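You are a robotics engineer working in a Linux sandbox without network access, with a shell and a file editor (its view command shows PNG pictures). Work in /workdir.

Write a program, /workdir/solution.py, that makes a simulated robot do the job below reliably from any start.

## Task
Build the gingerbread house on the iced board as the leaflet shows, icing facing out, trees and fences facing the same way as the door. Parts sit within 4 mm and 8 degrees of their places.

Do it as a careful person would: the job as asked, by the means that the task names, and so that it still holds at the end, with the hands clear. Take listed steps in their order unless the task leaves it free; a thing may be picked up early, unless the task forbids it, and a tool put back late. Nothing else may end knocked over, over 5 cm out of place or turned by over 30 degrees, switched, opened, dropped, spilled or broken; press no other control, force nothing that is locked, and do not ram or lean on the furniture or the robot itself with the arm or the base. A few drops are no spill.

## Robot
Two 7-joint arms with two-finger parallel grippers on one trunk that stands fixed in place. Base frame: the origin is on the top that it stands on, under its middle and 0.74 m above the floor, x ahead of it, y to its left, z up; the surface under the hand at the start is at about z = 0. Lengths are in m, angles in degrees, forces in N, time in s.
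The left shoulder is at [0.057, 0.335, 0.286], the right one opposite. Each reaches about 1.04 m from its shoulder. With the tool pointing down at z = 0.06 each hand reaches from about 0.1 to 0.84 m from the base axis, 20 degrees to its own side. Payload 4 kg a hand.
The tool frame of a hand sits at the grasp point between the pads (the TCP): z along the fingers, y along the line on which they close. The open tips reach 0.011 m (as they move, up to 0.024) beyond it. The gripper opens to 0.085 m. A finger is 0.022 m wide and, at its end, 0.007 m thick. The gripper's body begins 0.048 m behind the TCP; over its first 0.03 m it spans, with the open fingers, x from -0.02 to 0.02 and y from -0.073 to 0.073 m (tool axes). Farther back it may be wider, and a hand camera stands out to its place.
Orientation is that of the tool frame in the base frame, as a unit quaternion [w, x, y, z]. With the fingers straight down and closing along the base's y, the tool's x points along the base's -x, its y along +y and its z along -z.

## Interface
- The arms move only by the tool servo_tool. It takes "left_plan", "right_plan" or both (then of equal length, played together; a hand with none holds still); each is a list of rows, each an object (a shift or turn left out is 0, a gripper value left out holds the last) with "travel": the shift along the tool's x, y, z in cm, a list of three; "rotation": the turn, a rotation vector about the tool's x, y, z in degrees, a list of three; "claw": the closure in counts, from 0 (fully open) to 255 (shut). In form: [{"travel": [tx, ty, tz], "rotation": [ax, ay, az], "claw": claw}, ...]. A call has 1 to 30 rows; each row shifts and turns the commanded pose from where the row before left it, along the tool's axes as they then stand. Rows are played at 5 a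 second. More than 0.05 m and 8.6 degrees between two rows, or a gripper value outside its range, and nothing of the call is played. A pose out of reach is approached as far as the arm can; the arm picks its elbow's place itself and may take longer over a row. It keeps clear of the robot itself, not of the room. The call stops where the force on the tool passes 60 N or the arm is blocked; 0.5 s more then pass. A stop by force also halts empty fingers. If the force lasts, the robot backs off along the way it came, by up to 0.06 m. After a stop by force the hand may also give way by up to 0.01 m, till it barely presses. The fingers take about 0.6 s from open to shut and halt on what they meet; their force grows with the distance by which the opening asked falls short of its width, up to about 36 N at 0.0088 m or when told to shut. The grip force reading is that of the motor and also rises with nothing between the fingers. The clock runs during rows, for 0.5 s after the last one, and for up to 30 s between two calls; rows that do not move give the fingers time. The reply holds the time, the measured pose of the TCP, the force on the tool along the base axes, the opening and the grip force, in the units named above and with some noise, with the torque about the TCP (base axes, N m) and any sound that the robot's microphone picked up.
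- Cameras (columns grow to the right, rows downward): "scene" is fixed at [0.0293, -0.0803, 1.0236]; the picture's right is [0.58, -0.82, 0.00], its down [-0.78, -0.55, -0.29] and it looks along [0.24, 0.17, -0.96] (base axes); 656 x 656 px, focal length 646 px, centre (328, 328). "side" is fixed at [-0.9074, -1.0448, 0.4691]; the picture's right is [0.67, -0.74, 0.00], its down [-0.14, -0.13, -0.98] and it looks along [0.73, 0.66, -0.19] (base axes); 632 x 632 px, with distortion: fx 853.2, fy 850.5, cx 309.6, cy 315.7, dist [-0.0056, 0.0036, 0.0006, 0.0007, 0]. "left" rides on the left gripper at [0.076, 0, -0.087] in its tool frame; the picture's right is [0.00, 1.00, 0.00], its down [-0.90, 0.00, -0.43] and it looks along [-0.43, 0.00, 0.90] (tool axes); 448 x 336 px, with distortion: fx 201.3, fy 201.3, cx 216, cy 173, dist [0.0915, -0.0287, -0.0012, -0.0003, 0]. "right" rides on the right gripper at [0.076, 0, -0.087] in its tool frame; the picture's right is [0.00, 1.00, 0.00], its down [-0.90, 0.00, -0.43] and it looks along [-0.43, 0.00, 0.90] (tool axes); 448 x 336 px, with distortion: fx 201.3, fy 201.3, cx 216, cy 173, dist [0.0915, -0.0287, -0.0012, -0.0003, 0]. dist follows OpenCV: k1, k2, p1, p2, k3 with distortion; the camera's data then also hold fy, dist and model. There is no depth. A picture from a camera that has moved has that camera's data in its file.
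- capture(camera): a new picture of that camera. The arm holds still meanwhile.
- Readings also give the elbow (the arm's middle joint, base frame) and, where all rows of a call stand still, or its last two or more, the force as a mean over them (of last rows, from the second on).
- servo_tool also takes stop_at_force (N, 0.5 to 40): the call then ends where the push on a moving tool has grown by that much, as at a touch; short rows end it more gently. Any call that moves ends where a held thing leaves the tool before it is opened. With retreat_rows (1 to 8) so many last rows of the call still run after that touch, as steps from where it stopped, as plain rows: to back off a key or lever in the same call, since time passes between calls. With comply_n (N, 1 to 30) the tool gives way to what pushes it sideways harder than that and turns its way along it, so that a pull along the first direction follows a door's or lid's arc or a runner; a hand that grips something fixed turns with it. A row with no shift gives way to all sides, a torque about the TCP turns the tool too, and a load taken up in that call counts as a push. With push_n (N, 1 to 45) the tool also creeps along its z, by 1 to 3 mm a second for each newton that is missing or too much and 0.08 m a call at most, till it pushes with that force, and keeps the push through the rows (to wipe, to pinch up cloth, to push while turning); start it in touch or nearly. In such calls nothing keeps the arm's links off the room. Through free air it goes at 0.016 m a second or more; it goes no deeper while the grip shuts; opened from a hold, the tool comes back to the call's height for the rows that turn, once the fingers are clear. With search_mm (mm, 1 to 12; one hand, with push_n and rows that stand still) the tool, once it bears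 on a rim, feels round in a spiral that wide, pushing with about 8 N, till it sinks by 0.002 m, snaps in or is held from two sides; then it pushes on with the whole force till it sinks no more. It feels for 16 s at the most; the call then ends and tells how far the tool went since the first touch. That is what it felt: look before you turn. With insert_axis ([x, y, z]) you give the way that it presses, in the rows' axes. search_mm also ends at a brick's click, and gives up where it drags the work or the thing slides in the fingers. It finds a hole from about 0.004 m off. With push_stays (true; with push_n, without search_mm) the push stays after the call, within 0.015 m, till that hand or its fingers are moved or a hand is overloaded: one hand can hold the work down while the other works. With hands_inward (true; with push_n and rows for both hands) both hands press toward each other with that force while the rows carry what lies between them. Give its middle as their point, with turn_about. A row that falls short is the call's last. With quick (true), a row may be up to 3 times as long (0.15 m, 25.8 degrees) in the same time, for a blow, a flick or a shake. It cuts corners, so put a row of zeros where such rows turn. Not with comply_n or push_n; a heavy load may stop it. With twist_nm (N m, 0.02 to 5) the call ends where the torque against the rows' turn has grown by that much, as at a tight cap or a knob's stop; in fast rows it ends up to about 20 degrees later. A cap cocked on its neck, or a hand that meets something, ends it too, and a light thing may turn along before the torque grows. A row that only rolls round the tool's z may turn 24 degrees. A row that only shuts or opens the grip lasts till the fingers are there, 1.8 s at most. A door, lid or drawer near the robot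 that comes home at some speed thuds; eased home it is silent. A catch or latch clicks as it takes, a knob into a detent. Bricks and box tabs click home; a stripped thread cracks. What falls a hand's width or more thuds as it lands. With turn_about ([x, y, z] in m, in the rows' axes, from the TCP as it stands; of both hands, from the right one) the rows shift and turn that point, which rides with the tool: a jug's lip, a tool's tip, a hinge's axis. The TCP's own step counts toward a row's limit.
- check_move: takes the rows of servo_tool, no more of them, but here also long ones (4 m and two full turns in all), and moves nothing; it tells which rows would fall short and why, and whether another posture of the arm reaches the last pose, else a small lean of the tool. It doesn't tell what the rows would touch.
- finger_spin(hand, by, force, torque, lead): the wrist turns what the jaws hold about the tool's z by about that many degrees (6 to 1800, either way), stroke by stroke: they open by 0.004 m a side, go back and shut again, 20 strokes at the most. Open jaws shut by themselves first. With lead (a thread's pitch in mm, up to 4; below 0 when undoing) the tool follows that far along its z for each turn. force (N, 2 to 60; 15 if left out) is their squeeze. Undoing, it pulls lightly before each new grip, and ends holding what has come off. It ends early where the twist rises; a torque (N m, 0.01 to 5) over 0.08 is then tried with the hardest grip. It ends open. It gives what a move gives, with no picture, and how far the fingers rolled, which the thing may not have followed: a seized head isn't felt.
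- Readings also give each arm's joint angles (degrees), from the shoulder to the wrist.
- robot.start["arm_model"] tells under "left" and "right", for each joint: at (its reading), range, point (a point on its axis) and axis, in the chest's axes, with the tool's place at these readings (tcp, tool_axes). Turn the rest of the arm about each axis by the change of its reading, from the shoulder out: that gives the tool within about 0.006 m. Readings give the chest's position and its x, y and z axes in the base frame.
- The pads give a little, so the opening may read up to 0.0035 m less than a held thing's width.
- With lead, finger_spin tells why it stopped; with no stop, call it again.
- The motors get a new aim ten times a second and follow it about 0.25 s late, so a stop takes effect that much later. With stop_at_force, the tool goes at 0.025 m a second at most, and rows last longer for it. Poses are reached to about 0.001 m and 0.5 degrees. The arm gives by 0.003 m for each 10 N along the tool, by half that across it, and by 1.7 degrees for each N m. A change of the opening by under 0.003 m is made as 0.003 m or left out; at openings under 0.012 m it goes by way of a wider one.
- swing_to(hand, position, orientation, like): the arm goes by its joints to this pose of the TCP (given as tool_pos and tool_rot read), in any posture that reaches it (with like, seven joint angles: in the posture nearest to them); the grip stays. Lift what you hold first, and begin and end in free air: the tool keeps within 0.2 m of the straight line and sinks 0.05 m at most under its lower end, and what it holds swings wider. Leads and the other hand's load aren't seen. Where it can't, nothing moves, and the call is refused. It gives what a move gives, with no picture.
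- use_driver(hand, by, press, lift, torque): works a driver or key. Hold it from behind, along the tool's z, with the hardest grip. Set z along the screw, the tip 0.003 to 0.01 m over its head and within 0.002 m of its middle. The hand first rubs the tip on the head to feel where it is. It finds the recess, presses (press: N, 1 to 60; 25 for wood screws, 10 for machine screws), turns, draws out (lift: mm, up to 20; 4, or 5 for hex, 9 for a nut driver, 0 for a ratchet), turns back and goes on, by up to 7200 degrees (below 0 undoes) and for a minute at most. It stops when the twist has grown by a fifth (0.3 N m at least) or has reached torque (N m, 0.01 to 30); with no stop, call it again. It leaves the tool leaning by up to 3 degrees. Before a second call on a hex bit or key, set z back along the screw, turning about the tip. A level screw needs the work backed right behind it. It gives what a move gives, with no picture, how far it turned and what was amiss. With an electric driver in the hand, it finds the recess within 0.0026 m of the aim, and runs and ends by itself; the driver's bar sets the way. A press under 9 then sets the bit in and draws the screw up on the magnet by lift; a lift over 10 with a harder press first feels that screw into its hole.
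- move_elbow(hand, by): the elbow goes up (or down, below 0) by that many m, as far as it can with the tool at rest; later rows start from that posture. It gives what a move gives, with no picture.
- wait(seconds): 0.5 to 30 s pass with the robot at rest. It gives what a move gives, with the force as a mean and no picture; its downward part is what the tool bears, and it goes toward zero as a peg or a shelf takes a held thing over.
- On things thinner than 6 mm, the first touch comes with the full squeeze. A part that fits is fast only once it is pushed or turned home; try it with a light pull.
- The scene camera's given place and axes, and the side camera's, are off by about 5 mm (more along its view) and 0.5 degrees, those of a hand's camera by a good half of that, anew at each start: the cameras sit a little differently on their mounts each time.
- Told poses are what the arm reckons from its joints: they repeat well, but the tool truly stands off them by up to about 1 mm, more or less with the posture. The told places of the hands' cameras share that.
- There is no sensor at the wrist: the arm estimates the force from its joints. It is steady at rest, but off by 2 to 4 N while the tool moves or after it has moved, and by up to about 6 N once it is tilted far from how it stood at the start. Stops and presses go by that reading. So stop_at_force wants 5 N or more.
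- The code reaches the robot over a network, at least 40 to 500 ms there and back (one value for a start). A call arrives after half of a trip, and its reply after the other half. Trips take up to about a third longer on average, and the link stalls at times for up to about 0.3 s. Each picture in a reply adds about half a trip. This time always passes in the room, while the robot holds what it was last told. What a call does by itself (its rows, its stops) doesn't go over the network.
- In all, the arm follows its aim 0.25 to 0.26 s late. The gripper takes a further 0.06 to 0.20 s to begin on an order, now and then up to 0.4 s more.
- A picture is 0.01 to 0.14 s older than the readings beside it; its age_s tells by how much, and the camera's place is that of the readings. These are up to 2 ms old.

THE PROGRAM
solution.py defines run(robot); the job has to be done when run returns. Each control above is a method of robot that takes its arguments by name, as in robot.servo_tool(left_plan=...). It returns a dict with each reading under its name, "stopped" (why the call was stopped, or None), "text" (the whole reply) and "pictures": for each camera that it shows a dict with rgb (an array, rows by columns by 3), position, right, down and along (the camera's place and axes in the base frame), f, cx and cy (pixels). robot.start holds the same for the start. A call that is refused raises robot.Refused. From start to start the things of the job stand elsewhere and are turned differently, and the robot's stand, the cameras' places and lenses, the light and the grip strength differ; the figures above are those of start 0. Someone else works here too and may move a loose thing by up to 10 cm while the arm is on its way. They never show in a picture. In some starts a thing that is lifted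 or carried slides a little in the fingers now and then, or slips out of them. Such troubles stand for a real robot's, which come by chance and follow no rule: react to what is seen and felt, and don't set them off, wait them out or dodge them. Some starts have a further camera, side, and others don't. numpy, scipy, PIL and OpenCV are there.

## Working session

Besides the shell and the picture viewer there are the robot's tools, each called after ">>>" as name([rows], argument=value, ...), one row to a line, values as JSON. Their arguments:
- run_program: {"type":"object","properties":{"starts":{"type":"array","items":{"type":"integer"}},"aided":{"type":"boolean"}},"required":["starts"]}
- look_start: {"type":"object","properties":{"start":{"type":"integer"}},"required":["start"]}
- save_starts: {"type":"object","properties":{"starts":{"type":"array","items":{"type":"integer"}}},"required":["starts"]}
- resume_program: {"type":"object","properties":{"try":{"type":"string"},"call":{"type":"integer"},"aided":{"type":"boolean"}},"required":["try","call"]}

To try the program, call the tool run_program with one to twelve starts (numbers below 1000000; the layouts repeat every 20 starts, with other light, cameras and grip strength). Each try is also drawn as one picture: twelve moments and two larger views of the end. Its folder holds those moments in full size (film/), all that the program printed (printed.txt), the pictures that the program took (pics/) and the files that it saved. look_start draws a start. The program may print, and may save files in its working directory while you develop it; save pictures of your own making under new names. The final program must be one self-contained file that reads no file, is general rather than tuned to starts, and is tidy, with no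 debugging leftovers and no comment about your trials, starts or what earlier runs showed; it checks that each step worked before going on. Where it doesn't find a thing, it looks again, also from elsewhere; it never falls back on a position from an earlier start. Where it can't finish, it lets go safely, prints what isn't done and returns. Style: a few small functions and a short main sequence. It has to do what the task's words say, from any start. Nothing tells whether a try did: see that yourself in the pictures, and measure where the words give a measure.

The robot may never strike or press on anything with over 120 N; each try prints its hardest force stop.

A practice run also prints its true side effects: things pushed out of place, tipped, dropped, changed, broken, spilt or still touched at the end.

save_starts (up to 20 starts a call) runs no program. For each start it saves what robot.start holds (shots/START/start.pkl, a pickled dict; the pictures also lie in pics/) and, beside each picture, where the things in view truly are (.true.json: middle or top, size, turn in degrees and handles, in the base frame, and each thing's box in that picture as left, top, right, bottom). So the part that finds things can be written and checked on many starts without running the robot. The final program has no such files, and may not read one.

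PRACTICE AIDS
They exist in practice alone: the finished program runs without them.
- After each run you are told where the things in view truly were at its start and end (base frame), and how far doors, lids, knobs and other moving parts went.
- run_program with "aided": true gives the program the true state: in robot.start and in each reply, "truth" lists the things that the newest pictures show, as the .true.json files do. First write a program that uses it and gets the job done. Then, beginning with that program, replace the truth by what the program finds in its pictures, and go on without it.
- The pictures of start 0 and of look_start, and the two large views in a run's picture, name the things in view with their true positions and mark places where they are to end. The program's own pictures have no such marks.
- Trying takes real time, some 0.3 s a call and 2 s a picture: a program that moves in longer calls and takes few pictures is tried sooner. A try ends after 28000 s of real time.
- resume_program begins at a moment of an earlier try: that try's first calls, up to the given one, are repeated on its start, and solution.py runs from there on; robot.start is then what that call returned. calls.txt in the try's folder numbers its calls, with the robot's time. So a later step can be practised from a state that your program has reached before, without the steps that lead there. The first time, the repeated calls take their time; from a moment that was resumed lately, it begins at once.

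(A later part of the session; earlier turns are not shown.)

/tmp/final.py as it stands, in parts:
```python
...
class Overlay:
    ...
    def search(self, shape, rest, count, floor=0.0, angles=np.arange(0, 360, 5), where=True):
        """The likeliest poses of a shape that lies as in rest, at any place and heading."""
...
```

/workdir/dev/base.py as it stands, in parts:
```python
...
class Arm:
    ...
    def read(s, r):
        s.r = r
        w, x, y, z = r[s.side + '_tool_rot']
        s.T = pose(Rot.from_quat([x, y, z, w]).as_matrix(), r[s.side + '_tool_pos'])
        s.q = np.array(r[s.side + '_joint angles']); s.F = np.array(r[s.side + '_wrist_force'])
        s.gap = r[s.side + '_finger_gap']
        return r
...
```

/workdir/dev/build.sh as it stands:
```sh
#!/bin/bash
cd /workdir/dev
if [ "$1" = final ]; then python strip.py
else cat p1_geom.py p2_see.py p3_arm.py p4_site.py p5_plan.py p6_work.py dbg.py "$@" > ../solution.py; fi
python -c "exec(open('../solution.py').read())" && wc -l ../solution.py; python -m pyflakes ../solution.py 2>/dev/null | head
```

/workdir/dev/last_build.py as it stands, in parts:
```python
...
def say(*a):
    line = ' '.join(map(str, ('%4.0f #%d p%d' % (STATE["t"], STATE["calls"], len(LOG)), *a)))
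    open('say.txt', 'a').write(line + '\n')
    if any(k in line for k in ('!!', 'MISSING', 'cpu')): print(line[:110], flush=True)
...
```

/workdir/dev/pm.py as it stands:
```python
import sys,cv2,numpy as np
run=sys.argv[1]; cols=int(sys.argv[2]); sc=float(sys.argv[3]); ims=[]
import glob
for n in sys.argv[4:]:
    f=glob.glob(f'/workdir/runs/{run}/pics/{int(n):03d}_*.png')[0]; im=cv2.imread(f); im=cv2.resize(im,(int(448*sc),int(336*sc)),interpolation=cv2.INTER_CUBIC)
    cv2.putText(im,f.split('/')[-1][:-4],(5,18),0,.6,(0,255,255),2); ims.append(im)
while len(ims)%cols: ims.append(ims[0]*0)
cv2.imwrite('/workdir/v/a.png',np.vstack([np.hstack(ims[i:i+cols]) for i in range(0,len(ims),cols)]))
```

```bash
cd /workdir/dev; ls ../runs/063_start157/pics/*.png | sed 's/.*\///; s/.png//' | sed -n '65,125p' | tr '\n' ' '; echo; sed -n '275,365p' ../runs/063_start157/calls.txt | tr '\n' ';'; ls ../runs/063_start157/film
```

```text
250_right 251_left 253_right 254_left 260_right 261_left 263_right 264_left 268_right 269_left 274_right 276_right 278_right 284_left 293_right 326_right 327_left 329_right 330_left 336_right 337_left 340_right 341_left 348_left 357_right 407_left 411_left 414_left 416_left 418_left 420_left 422_left 426_right 430_right 433_right 435_right 437_right 439_right 441_right 443_scene 447_left 451_left 453_left 455_left 457_left 459_left 461_left 466_right 470_right 472_right 474_right 476_right 478_right 480_right 483_scene 486_left 491_left 493_left 495_left 497_left 499_left 
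275 476.9 s servo_tool;276 477.9 s servo_tool;277 478.8 s servo_tool;278 479.8 s servo_tool;279 480.8 s servo_tool;280 481.8 s servo_tool;281 482.8 s servo_tool;282 484.3 s servo_tool;283 486.3 s servo_tool;284 491.6 s swing_to;285 493.0 s servo_tool;286 496.7 s swing_to;287 499.4 s swing_to;288 500.4 s servo_tool;289 500.5 s capture;290 500.6 s capture;291 502.3 s servo_tool;292 502.4 s capture;293 502.5 s capture;294 504.4 s servo_tool;295 505.2 s servo_tool;296 506.6 s servo_tool;297 507.4 s servo_tool;298 507.4 s capture;299 507.6 s capture;300 509.8 s servo_tool;301 511.2 s servo_tool;302 511.3 s capture;303 511.4 s capture;304 513.6 s servo_tool;305 515.7 s swing_to;306 517.2 s swing_to;307 518.4 s servo_tool;308 521.8 s swing_to;309 522.5 s servo_tool;310 522.6 s capture;311 527.4 s swing_to;312 528.4 s servo_tool;313 529.9 s servo_tool;314 533.7 s swing_to;315 537.4 s swing_to;316 540.0 s swing_to;317 542.9 s servo_tool;318 543.0 s capture;319 545.3 s servo_tool;320 546.3 s servo_tool;321 547.2 s servo_tool;322 548.8 s servo_tool;323 549.8 s servo_tool;324 551.0 s servo_tool;325 552.0 s servo_tool;326 553.1 s servo_tool;327 554.1 s servo_tool;328 555.1 s servo_tool;329 556.1 s servo_tool;330 557.1 s servo_tool;331 558.3 s servo_tool;332 559.3 s servo_tool;333 560.5 s servo_tool;334 561.5 s servo_tool;335 562.5 s servo_tool;336 563.5 s servo_tool;337 564.4 s servo_tool;338 565.4 s servo_tool;339 566.4 s servo_tool;340 567.4 s servo_tool;341 568.5 s servo_tool;342 569.5 s servo_tool;343 570.5 s servo_tool;344 571.4 s servo_tool;345 572.4 s servo_tool;346 573.4 s servo_tool;347 574.4 s servo_tool;348 575.4 s servo_tool;349 576.3 s servo_tool;350 577.3 s servo_tool;351 578.5 s servo_tool;352 579.7 s servo_tool;353 580.7 s servo_tool;354 581.7 s servo_tool;355 582.7 s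 wait;356 583.8 s wait;357 585.0 s servo_tool;358 586.6 s servo_tool;359 589.7 s servo_tool;360 592.1 s swing_to;361 594.6 s swing_to;362 598.4 s swing_to;363 599.6 s servo_tool;364 606.2 s swing_to;365 612.4 s swing_to;00_0s.png
01_42s.png
02_77s.png
03_146s.png
04_206s.png
05_287s.png
06_453s.png
07_629s.png
08_809s.png
09_898s.png
10_1045s.png
11_1155s.png
```

View /workdir/runs/063_start157/film.png

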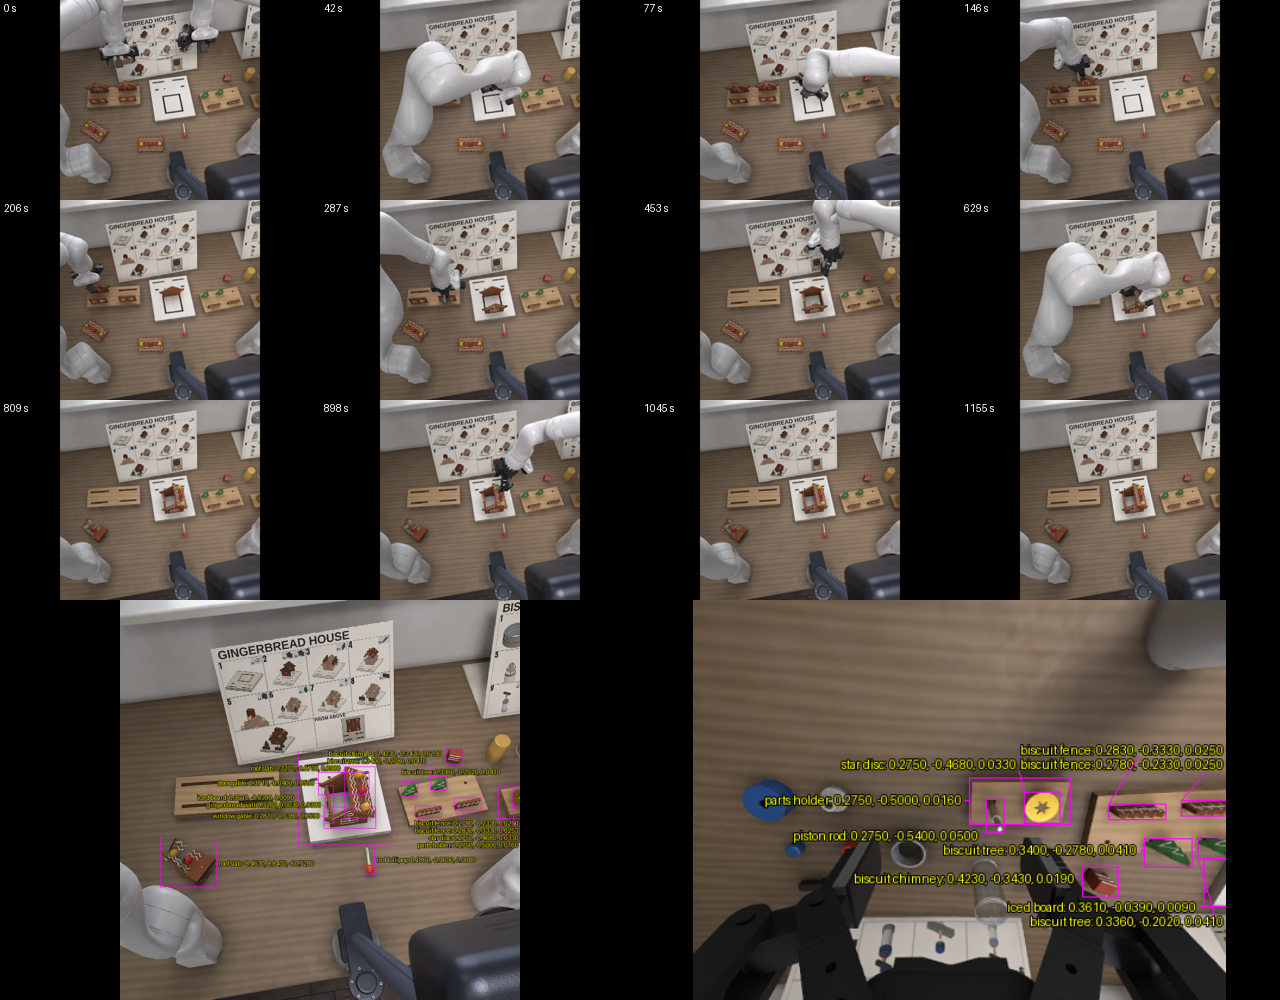

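```bash
cd /workdir/dev; python pm.py 063_start157 2 1.5 348 357 418 420; cat > ../solution.py <<'EOF'
import numpy as np
def run(robot):
    def show(tag, r):
        print(tag, r["time"], "gap %.2f grip %.1f" % (r["right_finger_gap"] * 1000, r["right_finger_force"]), r["right_wrist_force"], r["right_ft_torque"], r["right_tool_pos"], [l for l in r["text"].splitlines() if "heard" in l])
    show("start", robot.start); print(robot.start["right_tool_rot"], robot.start["right_joint angles"])
    def fingers(mm):
        show("%.2f" % mm, robot.servo_tool(right_plan=[{"claw": min(round(255 * (1 - mm / 85)), 255)}]))
    fingers(66)
    for k, under in enumerate([2 / 3] * 10 + [1, 1, 1, 1, 4 / 3, 5 / 3, 2]):
        fingers(66 + 5 + k % 3); fingers(66 - under)
EOF
```

```text
(no output)
```

View /workdir/v/a.png

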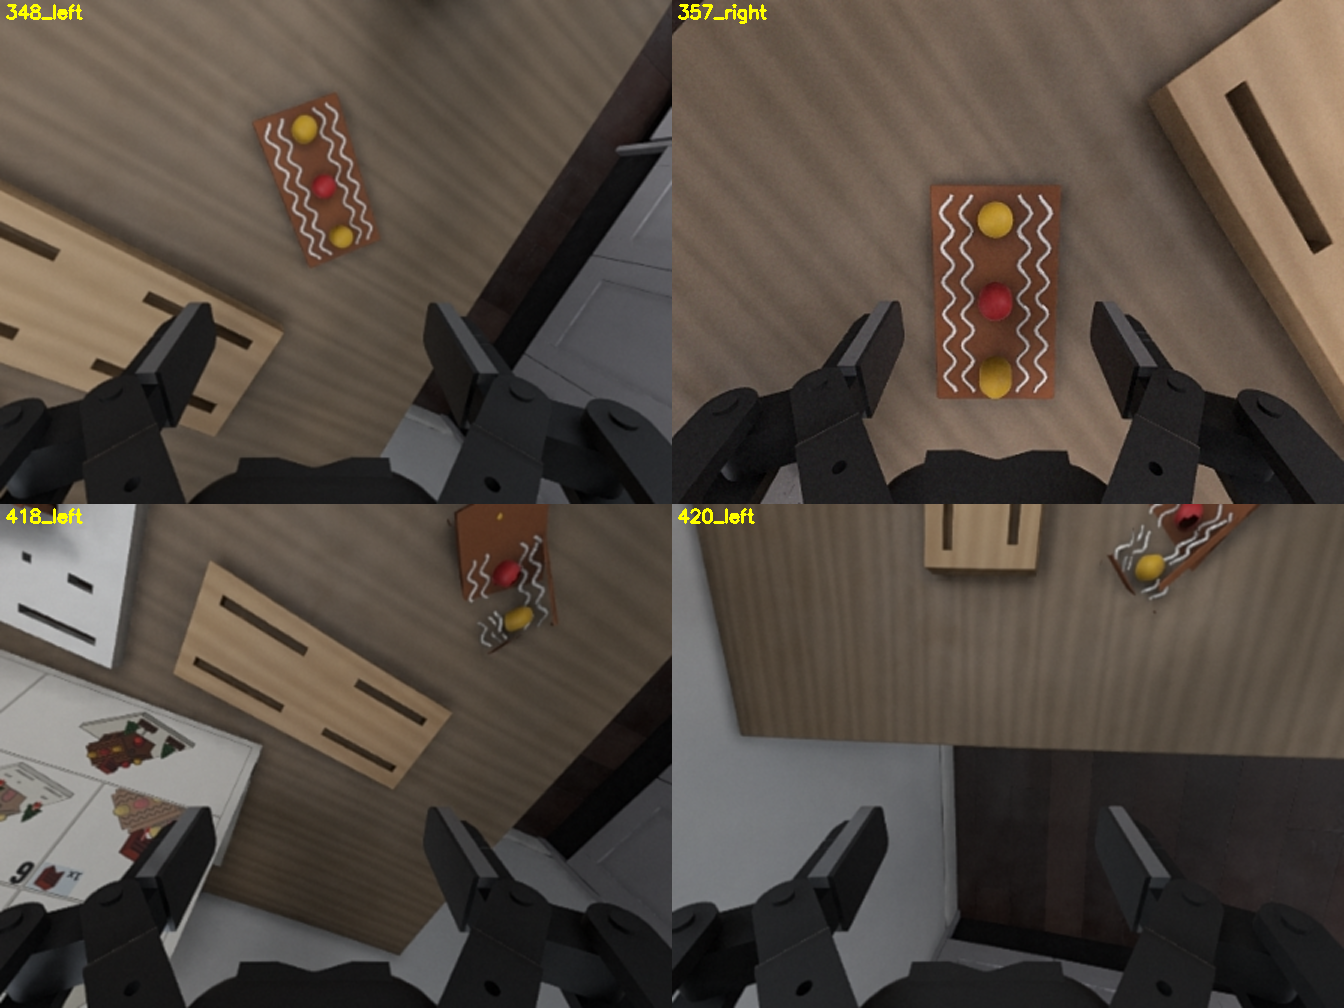

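>>> resume_program(try="063_start157", call=319)

```text
start 157: the program ran to its end; ended at 582 s after 35 calls; force stops 0; side effects: gin roof0 broken; picture: runs/064_start157/film.png
truly, at the start (base frame, m): iced board middle [0.361, -0.039, 0.009], turned 90.0 degrees; door gable middle [0.436, 0.171, 0.059], turned -95.0 degrees; window gable middle [0.447, 0.311, 0.059], turned -95.0 degrees; gingerbread wall middle [0.387, 0.316, 0.038], turned -95.0 degrees; biscuit tree middle [0.336, -0.202, 0.041], turned -87.0 degrees; biscuit fence middle [0.278, -0.233, 0.025], turned -87.0 degrees; gingerbread wall middle [0.376, 0.176, 0.038], turned -95.0 degrees; biscuit tree middle [0.34, -0.278, 0.041], turned -87.0 degrees; biscuit fence middle [0.283, -0.333, 0.025], turned -87.0 degrees; red lollipop middle [0.186, -0.069, 0.008], turned -96.0 degrees; roof slab middle [0.252, 0.349, 0.012], turned -40.0 degrees; roof slab middle [0.145, 0.097, 0.012], turned 172.0 degrees; biscuit chimney middle [0.423, -0.343, 0.019], turned 70.0 degrees; biscuit rack middle [0.412, 0.244, 0.009], turned -95.0 degrees; gingerbread leaflet middle [0.599, 0.007, 0.133], turned -87.0 degrees; biscuit rack middle [0.31, -0.282, 0.009], turned -87.0 degrees
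truly, at the end (base frame, m): iced board middle [0.361, -0.039, 0.009], turned 90.0 degrees; door gable middle [0.371, -0.04, 0.059], turned 89.0 degrees; window gable middle [0.281, -0.038, 0.059], turned -90.0 degrees; gingerbread wall middle [0.326, 0.003, 0.038], turned 180.0 degrees; biscuit tree middle [0.336, -0.202, 0.041], turned -87.0 degrees; biscuit fence middle [0.278, -0.233, 0.025], turned -87.0 degrees; gingerbread wall middle [0.326, -0.081, 0.038], turned 0.0 degrees; biscuit tree middle [0.34, -0.278, 0.041], turned -87.0 degrees; biscuit fence middle [0.283, -0.333, 0.025], turned -87.0 degrees; red lollipop middle [0.186, -0.069, 0.008], turned -96.0 degrees; roof slab middle [-8.453, 8.847, -60.728], turned -40.0 degrees; roof slab middle [0.327, -0.073, 0.098], turned 89.0 degrees; biscuit chimney middle [0.423, -0.343, 0.019], turned 70.0 degrees; biscuit rack middle [0.412, 0.244, 0.009], turned -95.0 degrees
.29] [0.2522, 0.3486, 0.0209] []
72.00 556.1 gap 72.40 grip 0.0 [0.1, 1.3, -0.6] [-0.07, -0.04, 0.28] [0.2521, 0.3486, 0.0199] []
65.33 557.1 gap 65.10 grip 0.1 [0.7, 0.5, -0.8] [0.15, 0.07, 0.26] [0.2521, 0.3484, 0.0209] []
73.00 558.3 gap 73.10 grip 0.0 [1.0, 1.1, -1.3] [0.04, 0.07, 0.11] [0.2522, 0.3483, 0.0198] []
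65.33 559.3 gap 65.10 grip 0.1 [0.3, 0.8, 1.2] [0.16, -0.1, 0.04] [0.2522, 0.3487, 0.021] []
71.00 560.5 gap 71.10 grip 0.0 [0.1, 0.6, 0.0] [0.14, -0.07, 0.3] [0.2522, 0.3487, 0.0197] []
65.33 561.5 gap 65.50 grip 0.1 [0.7, 0.8, 1.1] [0.16, -0.04, 0.22] [0.251, 0.3489, 0.0209] []
72.00 562.5 gap 72.40 grip 0.1 [0.8, 0.2, -0.4] [0.15, -0.1, 0.33] [0.2517, 0.3486, 0.0203] []
65.33 563.5 gap 65.50 grip 0.1 [0.8, 0.8, 0.4] [0.11, -0.21, 0.22] [0.2516, 0.3489, 0.0209] []
73.00 564.4 gap 73.50 grip 0.0 [0.8, 0.5, -0.3] [0.2, 0.01, 0.0] [0.2515, 0.3485, 0.0204] []
65.33 565.4 gap 65.50 grip 0.0 [1.0, 0.0, 1.3] [0.21, 0.03, 0.15] [0.2516, 0.3486, 0.021] []
71.00 566.4 gap 71.70 grip 0.2 [1.1, 0.0, 0.4] [0.22, 0.15, 0.16] [0.2519, 0.3487, 0.0199] []
65.33 567.4 gap 65.50 grip 0.0 [1.3, -0.3, 1.5] [0.29, 0.16, 0.19] [0.2518, 0.3485, 0.0209] []
72.00 568.5 gap 72.40 grip 0.2 [2.3, -0.4, -0.6] [0.27, 0.18, 0.27] [0.2515, 0.3484, 0.0198] []
65.00 569.5 gap 65.50 grip 0.0 [1.4, -0.5, -0.3] [0.4, 0.07, 0.18] [0.2518, 0.3487, 0.0209] []
73.00 570.5 gap 73.50 grip 0.0 [1.4, 0.2, -0.5] [0.25, 0.15, 0.11] [0.2518, 0.3484, 0.0204] []
65.00 571.4 gap 65.50 grip 0.0 [0.8, 0.0, 1.0] [0.25, 0.08, 0.13] [0.2518, 0.3485, 0.0209] []
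71.00 572.4 gap 71.70 grip 0.1 [0.0, -0.2, 0.3] [0.24, -0.04, 0.04] [0.2519, 0.3482, 0.0194] []
65.00 573.4 gap 65.50 grip 0.1 [0.2, -0.3, 0.3] [0.3, 0.05, 0.12] [0.2518, 0.3482, 0.021] []
72.00 574.4 gap 72.80 grip 0.0 [0.7, -0.5, 0.2] [0.27, 0.25, 0.09] [0.2518, 0.3481, 0.0196] []
65.00 575.4 gap 65.50 grip 0.1 [0.7, -0.8, -0.1] [0.24, 0.07, 0.11] [0.2519, 0.3484, 0.0208] []
73.00 576.3 gap 73.50 grip 0.1 [0.1, -0.2, 0.6] [0.08, -0.05, 0.03] [0.252, 0.3482, 0.0197] []
64.67 577.3 gap 64.80 grip 0.1 [-0.2, -0.4, 1.4] [0.08, -0.12, 0.05] [0.2519, 0.3483, 0.0212] []
71.00 578.5 gap 71.70 grip 0.1 [-0.5, -0.2, 0.0] [0.14, -0.09, 0.02] [0.2521, 0.3483, 0.0201] []
64.33 579.7 gap 64.80 grip 0.1 [-0.4, -0.5, 3.0] [0.09, -0.09, 0.16] [0.252, 0.3487, 0.0213] []
72.00 580.7 gap 71.70 grip 0.1 [-0.4, -0.3, -0.4] [0.06, -0.12, 0.3] [0.252, 0.3485, 0.02] []
64.00 581.7 gap 63.70 grip 0.2 [-0.4, 0.1, 0.7] [0.16, -0.12, 0.05] [0.252, 0.3486, 0.0214] []
```

```bash
cd /workdir/dev; head -14 ../runs/064_start157/printed.txt; ./build.sh final; grep -h "pinch" ../runs/0[3-5]*/say.txt 2>/dev/null | wc -l; ls ../runs/*/say.txt | wc -l; ls /workdir/dev/*.md /workdir/*.md 2>/dev/null
```

```text
start 545.3 gap 79.40 grip 0.0 [1.8, -0.1, -0.1] [0.16, 0.04, 0.15] [0.2521, 0.3487, 0.0201] []
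[-0.055, 0.899, 0.417, 0.119] [78.5, 61.1, 3.2, 61.7, 6.0, 44.0, -31.4]
66.00 546.3 gap 66.10 grip 0.5 [2.0, 0.4, 1.1] [0.03, 0.09, 0.02] [0.2521, 0.349, 0.0209] []
71.00 547.2 gap 70.70 grip 0.0 [1.4, 0.6, -0.2] [0.06, 0.08, 0.05] [0.2519, 0.3485, 0.0199] []
65.33 548.8 gap 66.10 grip 0.2 [0.9, -0.9, 2.5] [0.21, 0.11, 0.01] [0.2519, 0.3486, 0.0208] ['heard: crash']
72.00 549.8 gap 72.10 grip 0.0 [1.0, -0.2, 0.7] [0.29, 0.02, 0.01] [0.2519, 0.3484, 0.0205] []
65.33 551.0 gap 66.10 grip 0.0 [1.0, -0.1, 1.3] [0.2, 0.04, 0.03] [0.252, 0.3486, 0.0208] []
73.00 552.0 gap 73.10 grip 0.1 [1.1, -0.2, 0.4] [0.22, 0.05, 0.05] [0.252, 0.3485, 0.0204] []
65.33 553.1 gap 65.10 grip 0.1 [1.3, 0.3, 1.7] [0.13, 0.05, -0.01] [0.252, 0.3485, 0.0211] []
71.00 554.1 gap 71.10 grip 0.0 [0.1, 0.7, 0.1] [0.09, -0.14, 0.03] [0.2521, 0.3484, 0.0198] []
65.33 555.1 gap 65.10 grip 0.3 [0.5, -0.4, 0.6] [0.08, -0.05, 0.29] [0.2522, 0.3486, 0.0209] []
72.00 556.1 gap 72.40 grip 0.0 [0.1, 1.3, -0.6] [-0.07, -0.04, 0.28] [0.2521, 0.3486, 0.0199] []
65.33 557.1 gap 65.10 grip 0.1 [0.7, 0.5, -0.8] [0.15, 0.07, 0.26] [0.2521, 0.3484, 0.0209] []
73.00 558.3 gap 73.10 grip 0.0 [1.0, 1.1, -1.3] [0.04, 0.07, 0.11] [0.2522, 0.3483, 0.0198] []
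1912 ../solution.py
1034
72
```

```bash
cd /workdir/dev; cat > ps.py <<'EOF'
import glob,re,collections,numpy as np
rows=[]
for f in sorted(glob.glob('../runs/*/say.txt')):
    L=open(f).read().splitlines(); step=None; cur=[]; side=None
    for l in L:
        if 'STEP' in l: step=l.split('STEP ')[1]
        m=re.search(r'plan (left|right)',l)
        if m: side=m.group(1)
        m=re.search(r'pinch ([\d.e-]+) ([\d.]+) ([\d.]+)',l)
        if m: cur.append((float(m[1])*1000,float(m[2])*1000,float(m[3])))
        m=re.search(r'\[shut\].*gap=([\d.]+) grip=([\d.]+)',l)
        if m: rows.append((f.split('/')[2],step,side,cur,float(m[1]),float(m[2]))); cur=[]
        if 'crash' in l or 'crack' in l: print(f,l[:150])
if __name__=='__main__':
  for kind in ('slab','gable','wall','tree','fence','chimney'):
    R=[r for r in rows if r[1] and kind in r[1] and r[3]]
    g=np.array([r[5] for r in R]); print(kind,len(R),'final grip pct',np.percentile(g,[0,10,50,90,97,100]).round(1),'goes',np.bincount([len(r[3]) for r in R]))
  for r in rows:
    if r[1] and 'slab' in r[1] and r[3]: print(r[0],r[2],' '.join('%.2f:%.1f/%.1f'%c for c in r[3]))
EOF
python ps.py
```

```text
../runs/015_start0/say.txt  634 #492 p170   !! right stopped in row 2 (right hand): the force on the tool changed by as much as was asked; the commanded pose now lies on the row
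../runs/015_start0/say.txt  641 #506 p176   !! right None ['heard: crash']
../runs/015_start5/say.txt  652 #389 p122   !! left stopped in row 2 (left hand): the force on the tool changed by as much as was asked; the commanded pose now lies on the row's
../runs/015_start5/say.txt  662 #403 p128   !! left None ['heard: crash']
../runs/015_start6/say.txt  160 #56 p20   !! left None ['heard: crash']
../runs/029_start27/say.txt  140 #63 p20   !! right None ['heard: crash']
../runs/033_start50/say.txt 1256 #578 p143   !! left None ['heard: crash']
../runs/047_start90/say.txt 1295 #51 p17   !! left stopped in row 3 (left hand): the force on the tool changed by as much as was asked; the commanded pose now lies on the row's l
../runs/047_start90/say.txt 1545 #161 p51   !! right None ['heard: crash']
slab 110 final grip pct [0.  1.6 2.3 3.4 3.7 4.2] goes [ 0  8 67  3  0  0  0  2  1  0  1 27  0  0  0  0  0  1]
gable 108 final grip pct [ 0.9  2.   2.8  4.2  5.5 29.6] goes [ 0 28 60 19  1]
wall 104 final grip pct [ 1.6  2.1  2.8  4.3  5.8 20.5] goes [ 0 28 62 12  1  1]
tree 98 final grip pct [ 1.6  2.2  2.9  4.1  6.3 24.4] goes [ 0 19 53 22  4]
fence 86 final grip pct [0.2 2.  2.8 3.9 4.2 5. ] goes [ 0 17 54 12  2  0  0  0  0  0  0  0  1]
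chimney 51 final grip pct [1.5 1.9 2.5 3.3 3.6 3.9] goes [ 0  8 34  1  0  4  2  2]
015_start0 right 0.00:65.9/2.5
015_start0 right 0.00:65.9/0.8 1000.00:65.9/2.8
015_start5 right 0.00:65.9/2.5
015_start5 right 0.00:65.9/1.2 1000.00:65.9/3.7
017_start0 right 0.67:65.9/2.6
017_start0 right 0.67:65.9/0.6 1.00:65.9/3.6
017_start5 right 0.67:65.9/2.2 1.00:65.9/3.6
017_start5 right 0.67:65.9/0.4 1.00:65.9/3.7
017_start6 right 0.67:66.0/2.2 1.00:66.0/3.3
017_start6 right 0.67:66.0/0.1 1.00:66.0/3.3
020_start2 right 0.67:66.1/1.6 1.00:66.1/2.2
020_start2 right 0.67:66.1/0.1 1.00:66.1/1.5
020_start3 right 0.67:66.0/1.7 1.00:66.0/2.3
020_start3 right 0.67:66.0/0.0 1.00:66.0/1.9
020_start6 right 0.67:66.0/2.2 1.00:66.0/3.6
020_start6 right 0.67:66.0/0.1 1.00:66.0/3.0
021_start6 right 0.67:66.0/2.4
022_start1 right 0.67:66.1/2.0 1.00:66.1/3.7
022_start1 right 0.67:66.1/0.8 1.00:66.1/3.1
022_start12 left 0.67:66.0/1.2 1.00:66.0/2.2
022_start12 left 0.67:66.0/0.1 1.00:66.0/1.9
022_start2 right 0.67:66.1/1.3 1.00:66.1/2.3
022_start2 right 0.67:66.1/0.3 1.00:66.1/1.6
022_start3 right 0.67:66.0/1.0 1.00:66.0/1.5
022_start3 right 0.67:66.0/0.0 1.00:66.0/1.6
026_start28 left 0.67:65.9/1.1 1.00:65.9/2.4
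026_start28 right 0.67:65.9/1.7 1.00:65.9/3.3
026_start29 right 0.67:65.9/0.1 1.00:65.9/1.8
026_start30 left 0.67:66.0/1.2 1.00:66.0/1.4
026_start30 right 0.67:66.0/1.2 1.00:66.0/1.8
026_start31 left 0.67:66.0/1.6 1.00:66.0/2.5
026_start31 left 0.67:66.0/0.1 1.00:66.0/2.0
027_start29 right 0.67:17.3/0.2 1.00:17.3/0.4 1.33:17.3/0.2
027_start29 right 0.67:17.3/0.2 1.00:17.3/0.1 1.33:17.3/0.0
027_start29 right 0.67:17.3/0.6 1.00:17.3/0.0 1.33:17.3/0.1
028_start29 right 0.67:17.3/1.9
028_start29 right 0.67:65.9/0.6 1.00:65.9/1.9
029_start24 right 0.67:66.0/1.9 1.00:66.0/2.2
029_start24 right 0.67:66.0/0.0 1.00:66.0/2.1
029_start33 right 0.67:66.0/2.4
029_start33 right 0.67:66.0/0.1 1.00:66.0/2.9
029_start34 right 0.67:66.0/1.6 1.00:66.0/2.7
029_start34 left 0.67:66.0/1.6 1.00:66.0/2.9
029_start35 right 0.67:66.0/2.3
029_start35 right 0.67:66.0/0.4 1.00:66.0/3.6
031_start36 right 0.67:65.9/1.4 1.00:65.9/2.4
031_start36 right 0.67:65.9/0.2 1.00:65.9/2.5
031_start37 right 0.67:66.1/0.4 1.00:66.1/1.7
031_start37 right 0.67:66.1/0.0 1.00:66.1/1.9
031_start38 left 0.67:66.0/0.7 1.00:66.0/2.1
031_start38 right 0.67:66.0/0.1 1.00:66.0/1.3
031_start39 right 0.67:65.9/2.3
031_start39 left 0.67:65.9/2.2 1.00:65.9/4.2
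031_start40 right 0.67:65.9/1.6 1.00:65.9/3.5
031_start40 right 0.67:65.9/0.4 1.00:65.9/2.5
031_start43 right 0.67:65.9/0.9 1.00:65.9/2.3
031_start43 right 0.67:65.9/0.0 1.00:65.9/1.6
031_start45 right 0.67:65.9/1.4 1.00:65.9/2.7
031_start45 right 0.67:65.9/0.0 1.00:65.9/2.5
031_start47 right 0.67:65.9/1.9 1.00:65.9/3.2
031_start47 left 0.67:65.9/1.5 1.00:65.9/3.3
033_start41 right 0.67:66.0/1.0 1.00:66.0/2.7
033_start41 right 0.67:66.0/0.0 1.00:66.0/2.4
033_start42 right 0.67:66.0/1.8 1.00:66.0/2.6
033_start42 right 0.67:66.0/0.5 1.00:66.0/2.2
033_start44 right 0.67:66.0/1.3 1.00:66.0/2.7
033_start44 right 0.67:66.0/0.1 1.00:66.0/2.1
033_start46 right 0.67:66.0/0.1 1.00:66.0/2.4
033_start46 right 0.67:66.0/0.2 1.00:66.0/2.0
033_start48 left 0.67:66.0/1.1 1.00:66.0/1.5
033_start48 right 0.67:66.0/1.1 1.00:66.0/1.8
033_start49 right 0.67:66.0/1.8 1.00:66.0/2.7
033_start49 right 0.67:66.0/0.0 1.00:66.0/2.4
033_start50 right 0.67:65.9/0.1 1.00:65.9/1.7
033_start50 right 0.67:65.9/0.2 1.00:65.9/2.2
033_start51 left 0.67:66.0/0.0 1.00:66.0/2.3
033_start51 left 0.67:66.0/0.1 1.00:66.0/2.9
034_start52 left 0.67:66.0/0.2 0.67:66.0/0.0 0.67:66.0/0.1 0.67:66.0/0.1 0.67:66.0/0.1 0.67:66.0/0.0 0.67:66.0/0.5 0.67:66.0/0.0 0.67:66.0/0.1 0.67:66.0/0.0 1.00:66.0/2.1
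034_start52 left 0.67:66.0/0.1 0.67:66.0/0.2 0.67:66.0/0.0 0.67:66.0/0.0 0.67:66.0/0.0 0.67:66.0/0.0 0.67:66.0/0.1 0.67:66.0/0.0 0.67:66.0/0.0 0.67:66.0/0.0 1.00:66.0/2.7
034_start53 right 0.67:65.9/1.1 0.67:65.9/0.2 0.67:65.9/0.2 0.67:65.9/0.0 0.67:65.9/0.2 0.67:65.9/0.1 0.67:65.9/0.1 0.67:65.9/0.0 0.67:65.9/0.1 0.67:65.9/0.1 1.00:65.9/2.6
034_start53 right 0.67:65.9/0.1 0.67:65.9/0.0 0.67:65.9/0.0 0.67:65.9/0.2 0.67:65.9/0.1 0.67:65.9/0.0 0.67:65.9/0.0 0.67:65.9/0.0 0.67:65.9/0.0 0.67:65.9/2.0
034_start54 right 0.67:65.9/2.2 0.67:65.9/0.1 0.67:65.9/0.2 0.67:65.9/0.0 0.67:65.9/0.0 0.67:65.9/0.1 0.67:65.9/0.1 0.67:65.9/0.0 0.67:65.9/0.1 0.67:65.9/0.1 1.00:65.9/3.5
034_start54 left 0.67:65.9/2.3 0.67:65.9/0.1 0.67:65.9/0.1 0.67:65.9/0.2 0.67:65.9/0.1 0.67:65.9/0.0 0.67:65.9/0.0 0.67:65.9/0.1 0.67:65.9/0.0 0.67:65.9/0.0 1.00:65.9/3.7
034_start55 right 0.67:66.0/0.9 0.67:66.0/0.2 0.67:66.0/0.1 0.67:66.0/0.0 0.67:66.0/0.0 0.67:66.0/0.0 0.67:66.0/0.1 0.67:66.0/0.2 0.67:66.0/0.1 0.67:66.0/0.0 1.00:66.0/2.2
034_start55 right 0.67:66.0/0.0 0.67:66.0/0.0 0.67:66.0/0.0 0.67:66.0/0.1 0.67:66.0/0.0 0.67:66.0/0.1 0.67:66.0/0.1 0.67:66.0/0.1 0.67:66.0/0.1 0.67:66.0/0.1 1.00:66.0/2.8
034_start62 right 0.67:66.0/1.7 0.67:66.0/1.0 0.67:66.0/0.0 0.67:66.0/0.1 0.67:66.0/0.1 0.67:66.0/0.0 0.67:66.0/0.1 0.67:66.0/0.0 0.67:66.0/0.1 0.67:66.0/0.1 1.00:66.0/1.7
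034_start62 right 0.67:66.0/0.6 0.67:66.0/0.0 0.67:66.0/0.0 0.67:66.0/0.1 0.67:66.0/0.0 0.67:66.0/0.0 0.67:66.0/0.1 0.67:66.0/0.1 0.67:66.0/0.0 0.67:66.0/0.1 1.00:66.0/2.6
034_start66 right 0.67:65.9/1.1 0.67:65.9/0.5 0.67:65.9/0.1 0.67:65.9/0.0 0.67:65.9/0.0 0.67:65.9/0.1 0.67:65.9/0.0 0.67:65.9/0.1 0.67:65.9/0.1 0.67:65.9/0.0 1.00:65.9/1.8
034_start66 right 0.67:65.9/0.1 0.67:65.9/0.0 0.67:65.9/2.1 0.67:65.9/0.4 0.67:65.9/0.0 0.67:65.9/0.1 0.67:65.9/0.1 0.67:65.9/1.6
034_start68 left 0.67:65.9/0.4 0.67:65.9/0.1 0.67:65.9/0.0 0.67:65.9/0.0 0.67:65.9/0.1 0.67:65.9/0.1 0.67:65.9/1.8
034_start68 right 0.67:65.9/1.0 0.67:65.9/0.1 0.67:65.9/0.0 0.67:65.9/0.2 0.67:65.9/0.1 0.67:65.9/0.0 0.67:65.9/0.0 0.67:65.9/0.0 0.67:65.9/0.0 0.67:65.9/0.0 1.00:65.9/1.4
034_start70 right 0.67:66.0/1.4 0.67:66.0/0.2 0.67:66.0/0.1 0.67:66.0/0.0 0.67:66.0/0.1 0.67:66.0/0.0 0.67:66.0/0.0 0.67:66.0/0.1 0.67:66.0/0.1 0.67:66.0/0.1 1.00:66.0/1.9
034_start70 right 0.67:66.0/0.0 0.67:66.0/0.1 0.67:66.0/0.0 0.67:66.0/0.1 0.67:66.0/0.1 0.67:66.0/0.0 0.67:66.0/0.2 0.67:66.0/1.4 0.67:66.0/0.2 0.67:66.0/0.1 1.00:66.0/2.3
041_start52 left 0.67:66.0/0.4 0.67:66.0/0.0 0.67:66.0/0.0 0.67:66.0/0.1 0.67:66.0/0.0 0.67:66.0/0.1 0.67:66.0/0.2 0.67:66.0/0.1 0.67:66.0/0.1 0.67:66.0/0.1 1.00:66.0/2.7
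041_start52 left 0.67:66.0/0.8 0.67:66.0/0.1 0.67:66.0/0.1 0.67:66.0/0.1 0.67:66.0/0.0 0.67:66.0/0.1 0.67:66.0/0.0 0.67:66.0/0.1 0.67:66.0/0.1 0.67:66.0/0.1 1.00:66.0/2.7
041_start56 right 0.67:66.0/2.1 0.67:66.0/0.2 0.67:66.0/0.3 0.67:66.0/0.0 0.67:66.0/0.1 0.67:66.0/0.1 0.67:66.0/0.1 0.67:66.0/0.0 0.67:66.0/0.1 0.67:66.0/0.0 1.00:66.0/3.1
041_start56 right 0.67:66.0/0.1 0.67:66.0/0.5 0.67:66.0/0.0 0.67:66.0/0.1 0.67:66.0/0.0 0.67:66.0/0.0 0.67:66.0/0.1 0.67:66.0/0.1 0.67:66.0/0.3 0.67:66.0/0.0 1.00:66.0/3.4
041_start57 right 0.67:66.1/0.6 0.67:66.1/0.2 0.67:66.1/0.1 0.67:66.1/0.1 0.67:66.1/0.1 0.67:66.1/0.0 0.67:66.1/0.0 0.67:66.1/0.0 0.67:66.1/0.1 0.67:66.1/0.1 1.00:66.1/2.7
041_start57 right 0.67:66.1/0.2 0.67:66.1/0.0 0.67:66.1/0.1 0.67:66.1/0.1 0.67:66.1/0.1 0.67:66.1/0.0 0.67:66.1/0.0 0.67:66.1/0.1 0.67:66.1/0.0 0.67:66.1/0.1 1.00:66.1/2.2
041_start58 left 0.67:65.9/0.2 0.67:65.9/0.2 0.67:65.9/0.0 0.67:65.9/0.1 0.67:65.9/0.2 0.67:65.9/0.1 0.67:65.9/0.1 0.67:65.9/0.1 0.67:65.9/0.0 0.67:65.9/0.1 1.00:65.9/2.3
041_start58 right 0.67:65.9/1.7 0.67:65.9/0.1 0.67:65.9/0.2 0.67:65.9/0.0 0.67:65.9/0.1 0.67:65.9/0.0 0.67:65.9/0.0 0.67:65.9/0.0 0.67:65.9/0.0 0.67:65.9/0.0 1.00:65.9/2.1
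041_start59 right 0.67:65.9/2.2 0.67:65.9/0.2 0.67:65.9/0.5 0.67:65.9/0.1 0.67:65.9/0.1 0.67:65.9/0.1 0.67:65.9/0.1 0.67:65.9/0.1 0.67:65.9/0.1 0.67:65.9/0.1 1.00:65.9/2.1
041_start59 right 0.67:66.6/0.3 0.67:65.9/2.5
041_start60 right 0.67:66.0/2.0 0.67:66.0/0.6 0.67:66.0/0.2 0.67:66.0/0.0 0.67:66.0/0.1 0.67:66.0/0.0 0.67:66.0/0.1 0.67:66.0/0.1 0.67:66.0/0.0 0.67:66.0/0.0 1.00:66.0/2.9
041_start60 right 0.67:66.0/0.1 0.67:66.0/0.1 0.67:66.0/0.1 0.67:66.0/0.0 0.67:66.0/0.0 0.67:66.0/0.0 0.67:66.0/0.1 0.67:66.0/0.1 0.67:66.0/0.1 0.67:66.0/0.2 1.00:66.0/2.4
041_start62 right 0.67:66.0/1.8 0.67:66.0/0.5 0.67:66.0/0.1 0.67:66.0/0.0 0.67:66.0/0.1 0.67:66.0/0.1 0.67:66.0/0.0 0.67:66.0/0.1 0.67:66.0/0.0 0.67:66.0/0.0 1.00:66.0/2.0
041_start62 right 0.67:66.0/0.6 0.67:66.0/0.1 0.67:66.0/0.1 0.67:66.0/0.0 0.67:66.0/0.1 0.67:66.0/0.0 0.67:66.0/0.1 0.67:66.0/0.0 0.67:66.0/0.1 0.67:66.0/0.1 1.00:66.0/3.0
041_start66 right 0.67:65.9/0.1 0.67:65.9/0.0 0.67:65.9/0.0 0.67:65.9/1.7 0.67:65.9/0.3 0.67:65.9/0.1 0.67:65.9/0.0 0.67:65.9/0.0 0.67:65.9/0.1 0.67:65.9/0.1 1.00:65.9/2.0
041_start66 right 0.67:65.9/0.1 0.67:65.9/0.1 0.67:65.9/0.1 0.67:65.9/0.1 0.67:65.9/0.2 0.67:65.9/0.1 0.67:65.9/2.0
047_start90 right 0.67:16.8/0.1 0.67:16.8/0.0 0.67:16.8/0.1 0.67:16.8/0.1 0.67:16.8/0.0 0.67:16.8/0.1 0.67:16.8/0.0 0.67:16.8/0.1 0.67:16.8/0.0 0.67:16.8/0.1 1.00:15.5/0.0 1.00:15.5/0.1 1.00:15.5/0.0 1.00:15.5/0.1 1.33:15.5/0.1 1.67:15.5/0.0 2.00:14.7/0.0
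```

```bash
cd /workdir/dev; cat > x1.py <<'EOF'
import numpy as np
from scipy.spatial.transform import Rotation
def run(robot):
    w,x,y,z=robot.start["right_tool_rot"]; R=Rotation.from_quat([x,y,z,w]).as_matrix(); T=[robot.start["time"]]; out=[]
    def call(row):
        r=robot.servo_tool(right_plan=[row]); dt=r["time"]-T[0]; T[0]=r["time"]; r["dt"]=dt; r["crash"]="heard" in r["text"]; return r
    def fingers(mm): return call({"claw": min(round(255 * (1 - mm / 85)), 255)})
    def rise(mm): call({"travel": (R.T@[0,0,mm/10]).tolist()})
    def goes(tag,unders):
        line=[]
        for k,u in enumerate(unders):
            a=fingers(71+k%3); b=fingers(66-u)
            line.append("%.1f/%.1f/%.1fs/dz%.1f%s"%(b["right_finger_gap"]*1000,b["right_finger_force"],b["dt"],1000*(b["right_tool_pos"][2]-a["right_tool_pos"][2]),"CRASH"*b["crash"]))
            if b["crash"]: break
        print(tag,' '.join(line)); return b["crash"]
EOF
cp x1.py ../solution.py; cat >> ../solution.py <<'EOF'
    rise(2); fingers(66)
    if goes("+2 .67",[2/3]*12) or goes("+2 1.0",[1]*12): return
    fingers(72); rise(-2)
    if goes("0 .67",[2/3]*12) or goes("0 1.0",[1]*12): return
EOF
```

```text
(no output)
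```

>>> resume_program(try="063_start157", call=319)

```text
start 157: the program ran to its end; ended at 644 s after 100 calls; force stops 0; side effects: gin roof0 is still touched; picture: runs/065_start157/film.png
truly, at the start (base frame, m): iced board middle [0.361, -0.039, 0.009], turned 90.0 degrees; door gable middle [0.436, 0.171, 0.059], turned -95.0 degrees; window gable middle [0.447, 0.311, 0.059], turned -95.0 degrees; gingerbread wall middle [0.387, 0.316, 0.038], turned -95.0 degrees; biscuit tree middle [0.336, -0.202, 0.041], turned -87.0 degrees; biscuit fence middle [0.278, -0.233, 0.025], turned -87.0 degrees; gingerbread wall middle [0.376, 0.176, 0.038], turned -95.0 degrees; biscuit tree middle [0.34, -0.278, 0.041], turned -87.0 degrees; biscuit fence middle [0.283, -0.333, 0.025], turned -87.0 degrees; red lollipop middle [0.186, -0.069, 0.008], turned -96.0 degrees; roof slab middle [0.252, 0.349, 0.012], turned -40.0 degrees; roof slab middle [0.145, 0.097, 0.012], turned 172.0 degrees; biscuit chimney middle [0.423, -0.343, 0.019], turned 70.0 degrees; biscuit rack middle [0.412, 0.244, 0.009], turned -95.0 degrees; gingerbread leaflet middle [0.599, 0.007, 0.133], turned -87.0 degrees; biscuit rack middle [0.31, -0.282, 0.009], turned -87.0 degrees
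truly, at the end (base frame, m): iced board middle [0.361, -0.039, 0.009], turned 90.0 degrees; door gable middle [0.371, -0.04, 0.059], turned 89.0 degrees; window gable middle [0.281, -0.038, 0.059], turned -90.0 degrees; biscuit tree middle [0.336, -0.202, 0.041], turned -87.0 degrees; biscuit fence middle [0.278, -0.233, 0.025], turned -87.0 degrees; gingerbread wall middle [0.326, -0.081, 0.038], turned 0.0 degrees; biscuit tree middle [0.34, -0.278, 0.041], turned -87.0 degrees; biscuit fence middle [0.283, -0.333, 0.025], turned -87.0 degrees; red lollipop middle [0.186, -0.069, 0.008], turned -96.0 degrees; roof slab middle [0.252, 0.349, 0.012], turned -40.0 degrees; roof slab middle [0.327, -0.073, 0.098], turned 89.0 degrees; biscuit chimney middle [0.423, -0.343, 0.019], turned 70.0 degrees; biscuit rack middle [0.412, 0.244, 0.009], turned -95.0 degrees
+2 .67 66.1/0.0/1.0s/dz0.0 66.1/0.1/1.0s/dz0.0 66.1/0.0/0.9s/dz-0.1 66.1/0.1/1.0s/dz0.0 66.1/0.1/1.0s/dz0.0 66.1/0.0/1.0s/dz0.0 66.1/0.0/0.9s/dz-0.1 66.1/0.1/1.0s/dz-0.1 66.1/0.1/0.9s/dz1.3 66.1/0.0/1.0s/dz1.2 66.1/0.1/1.0s/dz1.2 66.1/0.0/1.1s/dz0.0
+2 1.0 66.1/2.4/1.0s/dz0.0 66.1/2.8/1.0s/dz0.0 66.1/2.9/0.9s/dz0.0 66.1/3.1/1.0s/dz0.0 66.1/2.9/1.0s/dz-0.1 66.1/3.7/1.0s/dz0.0 66.1/3.1/1.0s/dz0.0 66.1/3.4/0.9s/dz-0.1 66.1/2.8/1.0s/dz-0.1 66.1/0.4/1.0s/dz0.0 66.1/3.0/1.0s/dz-1.4 66.1/3.0/1.0s/dz-0.2
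0 .67 66.1/1.1/1.0s/dz0.4 66.1/0.1/0.9s/dz0.5 66.1/0.1/1.0s/dz0.3 66.1/0.1/1.0s/dz0.1 66.1/0.1/1.0s/dz0.1 66.1/0.1/1.0s/dz0.1 66.1/0.4/1.0s/dz0.0 66.1/0.0/1.2s/dz0.1 66.1/0.0/1.0s/dz0.1 66.1/0.1/1.0s/dz0.1 66.1/0.0/1.0s/dz0.1 66.1/0.2/1.0s/dz0.1
0 1.0 66.1/2.2/1.0s/dz0.2 66.1/2.7/1.0s/dz0.2 66.1/0.6/1.0s/dz0.1 66.1/2.6/0.9s/dz0.2 66.1/2.9/1.0s/dz0.2 66.1/0.2/1.0s/dz0.1 66.1/2.5/1.0s/dz0.2 66.1/3.4/1.0s/dz0.1 66.1/0.7/1.0s/dz0.1 66.1/2.9/1.0s/dz0.1 66.1/3.4/1.0s/dz0.1 66.1/1.1/1.0s/dz0.1
```

```bash
cd /workdir/dev; cp x1.py ../solution.py; cat >> ../solution.py <<'EOF'
    robot.wait(seconds=0.7); fingers(75); fingers(79); fingers(66)
    for depth in (0, -.7, -1.4, -2.1, -2.8):
        if depth: fingers(72); rise(-.7)
        if goes("%.1f .67"%depth,[2/3]*9) or goes("%.1f 1.0"%depth,[1]*6): return
EOF
```

```text
(no output)
```

>>> resume_program(try="063_start157", call=319)

```text
start 157: the program ran to its end; ended at 594 s after 44 calls; force stops 0; side effects: gin roof0 broken; picture: runs/066_start157/film.png
truly, at the start (base frame, m): iced board middle [0.361, -0.039, 0.009], turned 90.0 degrees; door gable middle [0.436, 0.171, 0.059], turned -95.0 degrees; window gable middle [0.447, 0.311, 0.059], turned -95.0 degrees; gingerbread wall middle [0.387, 0.316, 0.038], turned -95.0 degrees; biscuit tree middle [0.336, -0.202, 0.041], turned -87.0 degrees; biscuit fence middle [0.278, -0.233, 0.025], turned -87.0 degrees; gingerbread wall middle [0.376, 0.176, 0.038], turned -95.0 degrees; biscuit tree middle [0.34, -0.278, 0.041], turned -87.0 degrees; biscuit fence middle [0.283, -0.333, 0.025], turned -87.0 degrees; red lollipop middle [0.186, -0.069, 0.008], turned -96.0 degrees; roof slab middle [0.252, 0.349, 0.012], turned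 -40.0 degrees; roof slab middle [0.145, 0.097, 0.012], turned 172.0 degrees; biscuit chimney middle [0.423, -0.343, 0.019], turned 70.0 degrees; biscuit rack middle [0.412, 0.244, 0.009], turned -95.0 degrees; gingerbread leaflet middle [0.599, 0.007, 0.133], turned -87.0 degrees; biscuit rack middle [0.31, -0.282, 0.009], turned -87.0 degrees
truly, at the end (base frame, m): iced board middle [0.361, -0.039, 0.009], turned 90.0 degrees; door gable middle [0.371, -0.04, 0.059], turned 89.0 degrees; window gable middle [0.281, -0.038, 0.059], turned -90.0 degrees; biscuit tree middle [0.336, -0.202, 0.041], turned -87.0 degrees; biscuit fence middle [0.278, -0.233, 0.025], turned -87.0 degrees; gingerbread wall middle [0.326, -0.081, 0.038], turned 0.0 degrees; biscuit tree middle [0.34, -0.278, 0.041], turned -87.0 degrees; biscuit fence middle [0.283, -0.333, 0.025], turned -87.0 degrees; red lollipop middle [0.186, -0.069, 0.008], turned -96.0 degrees; roof slab middle [-8.453, 8.847, -60.728], turned -40.0 degrees; roof slab middle [0.327, -0.073, 0.098], turned 89.0 degrees; biscuit chimney middle [0.423, -0.343, 0.019], turned 70.0 degrees; biscuit rack middle [0.412, 0.244, 0.009], turned -95.0 degrees
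0.0 .67 66.1/0.1/1.0s/dz0.7 66.1/0.1/1.0s/dz0.2 66.1/0.0/1.0s/dz0.1 66.1/0.1/1.0s/dz0.1 66.1/0.0/1.0s/dz0.1 66.1/0.0/1.0s/dz0.1 66.1/0.0/1.0s/dz0.1 66.1/0.0/1.0s/dz0.1 66.1/0.0/1.0s/dz0.1
0.0 1.0 66.1/2.1/1.0s/dz0.2 66.1/3.6/1.1s/dz0.2 66.1/0.7/1.0s/dz0.1 66.1/3.3/0.9s/dz0.2 66.1/3.1/1.0s/dz0.2 66.1/0.4/1.0s/dz0.1
-0.7 .67 66.1/0.2/5.6s/dz1.4 66.1/0.0/0.9s/dz1.2 66.1/0.3/1.2s/dz1.4 66.1/0.1/1.5s/dz1.1CRASH
```

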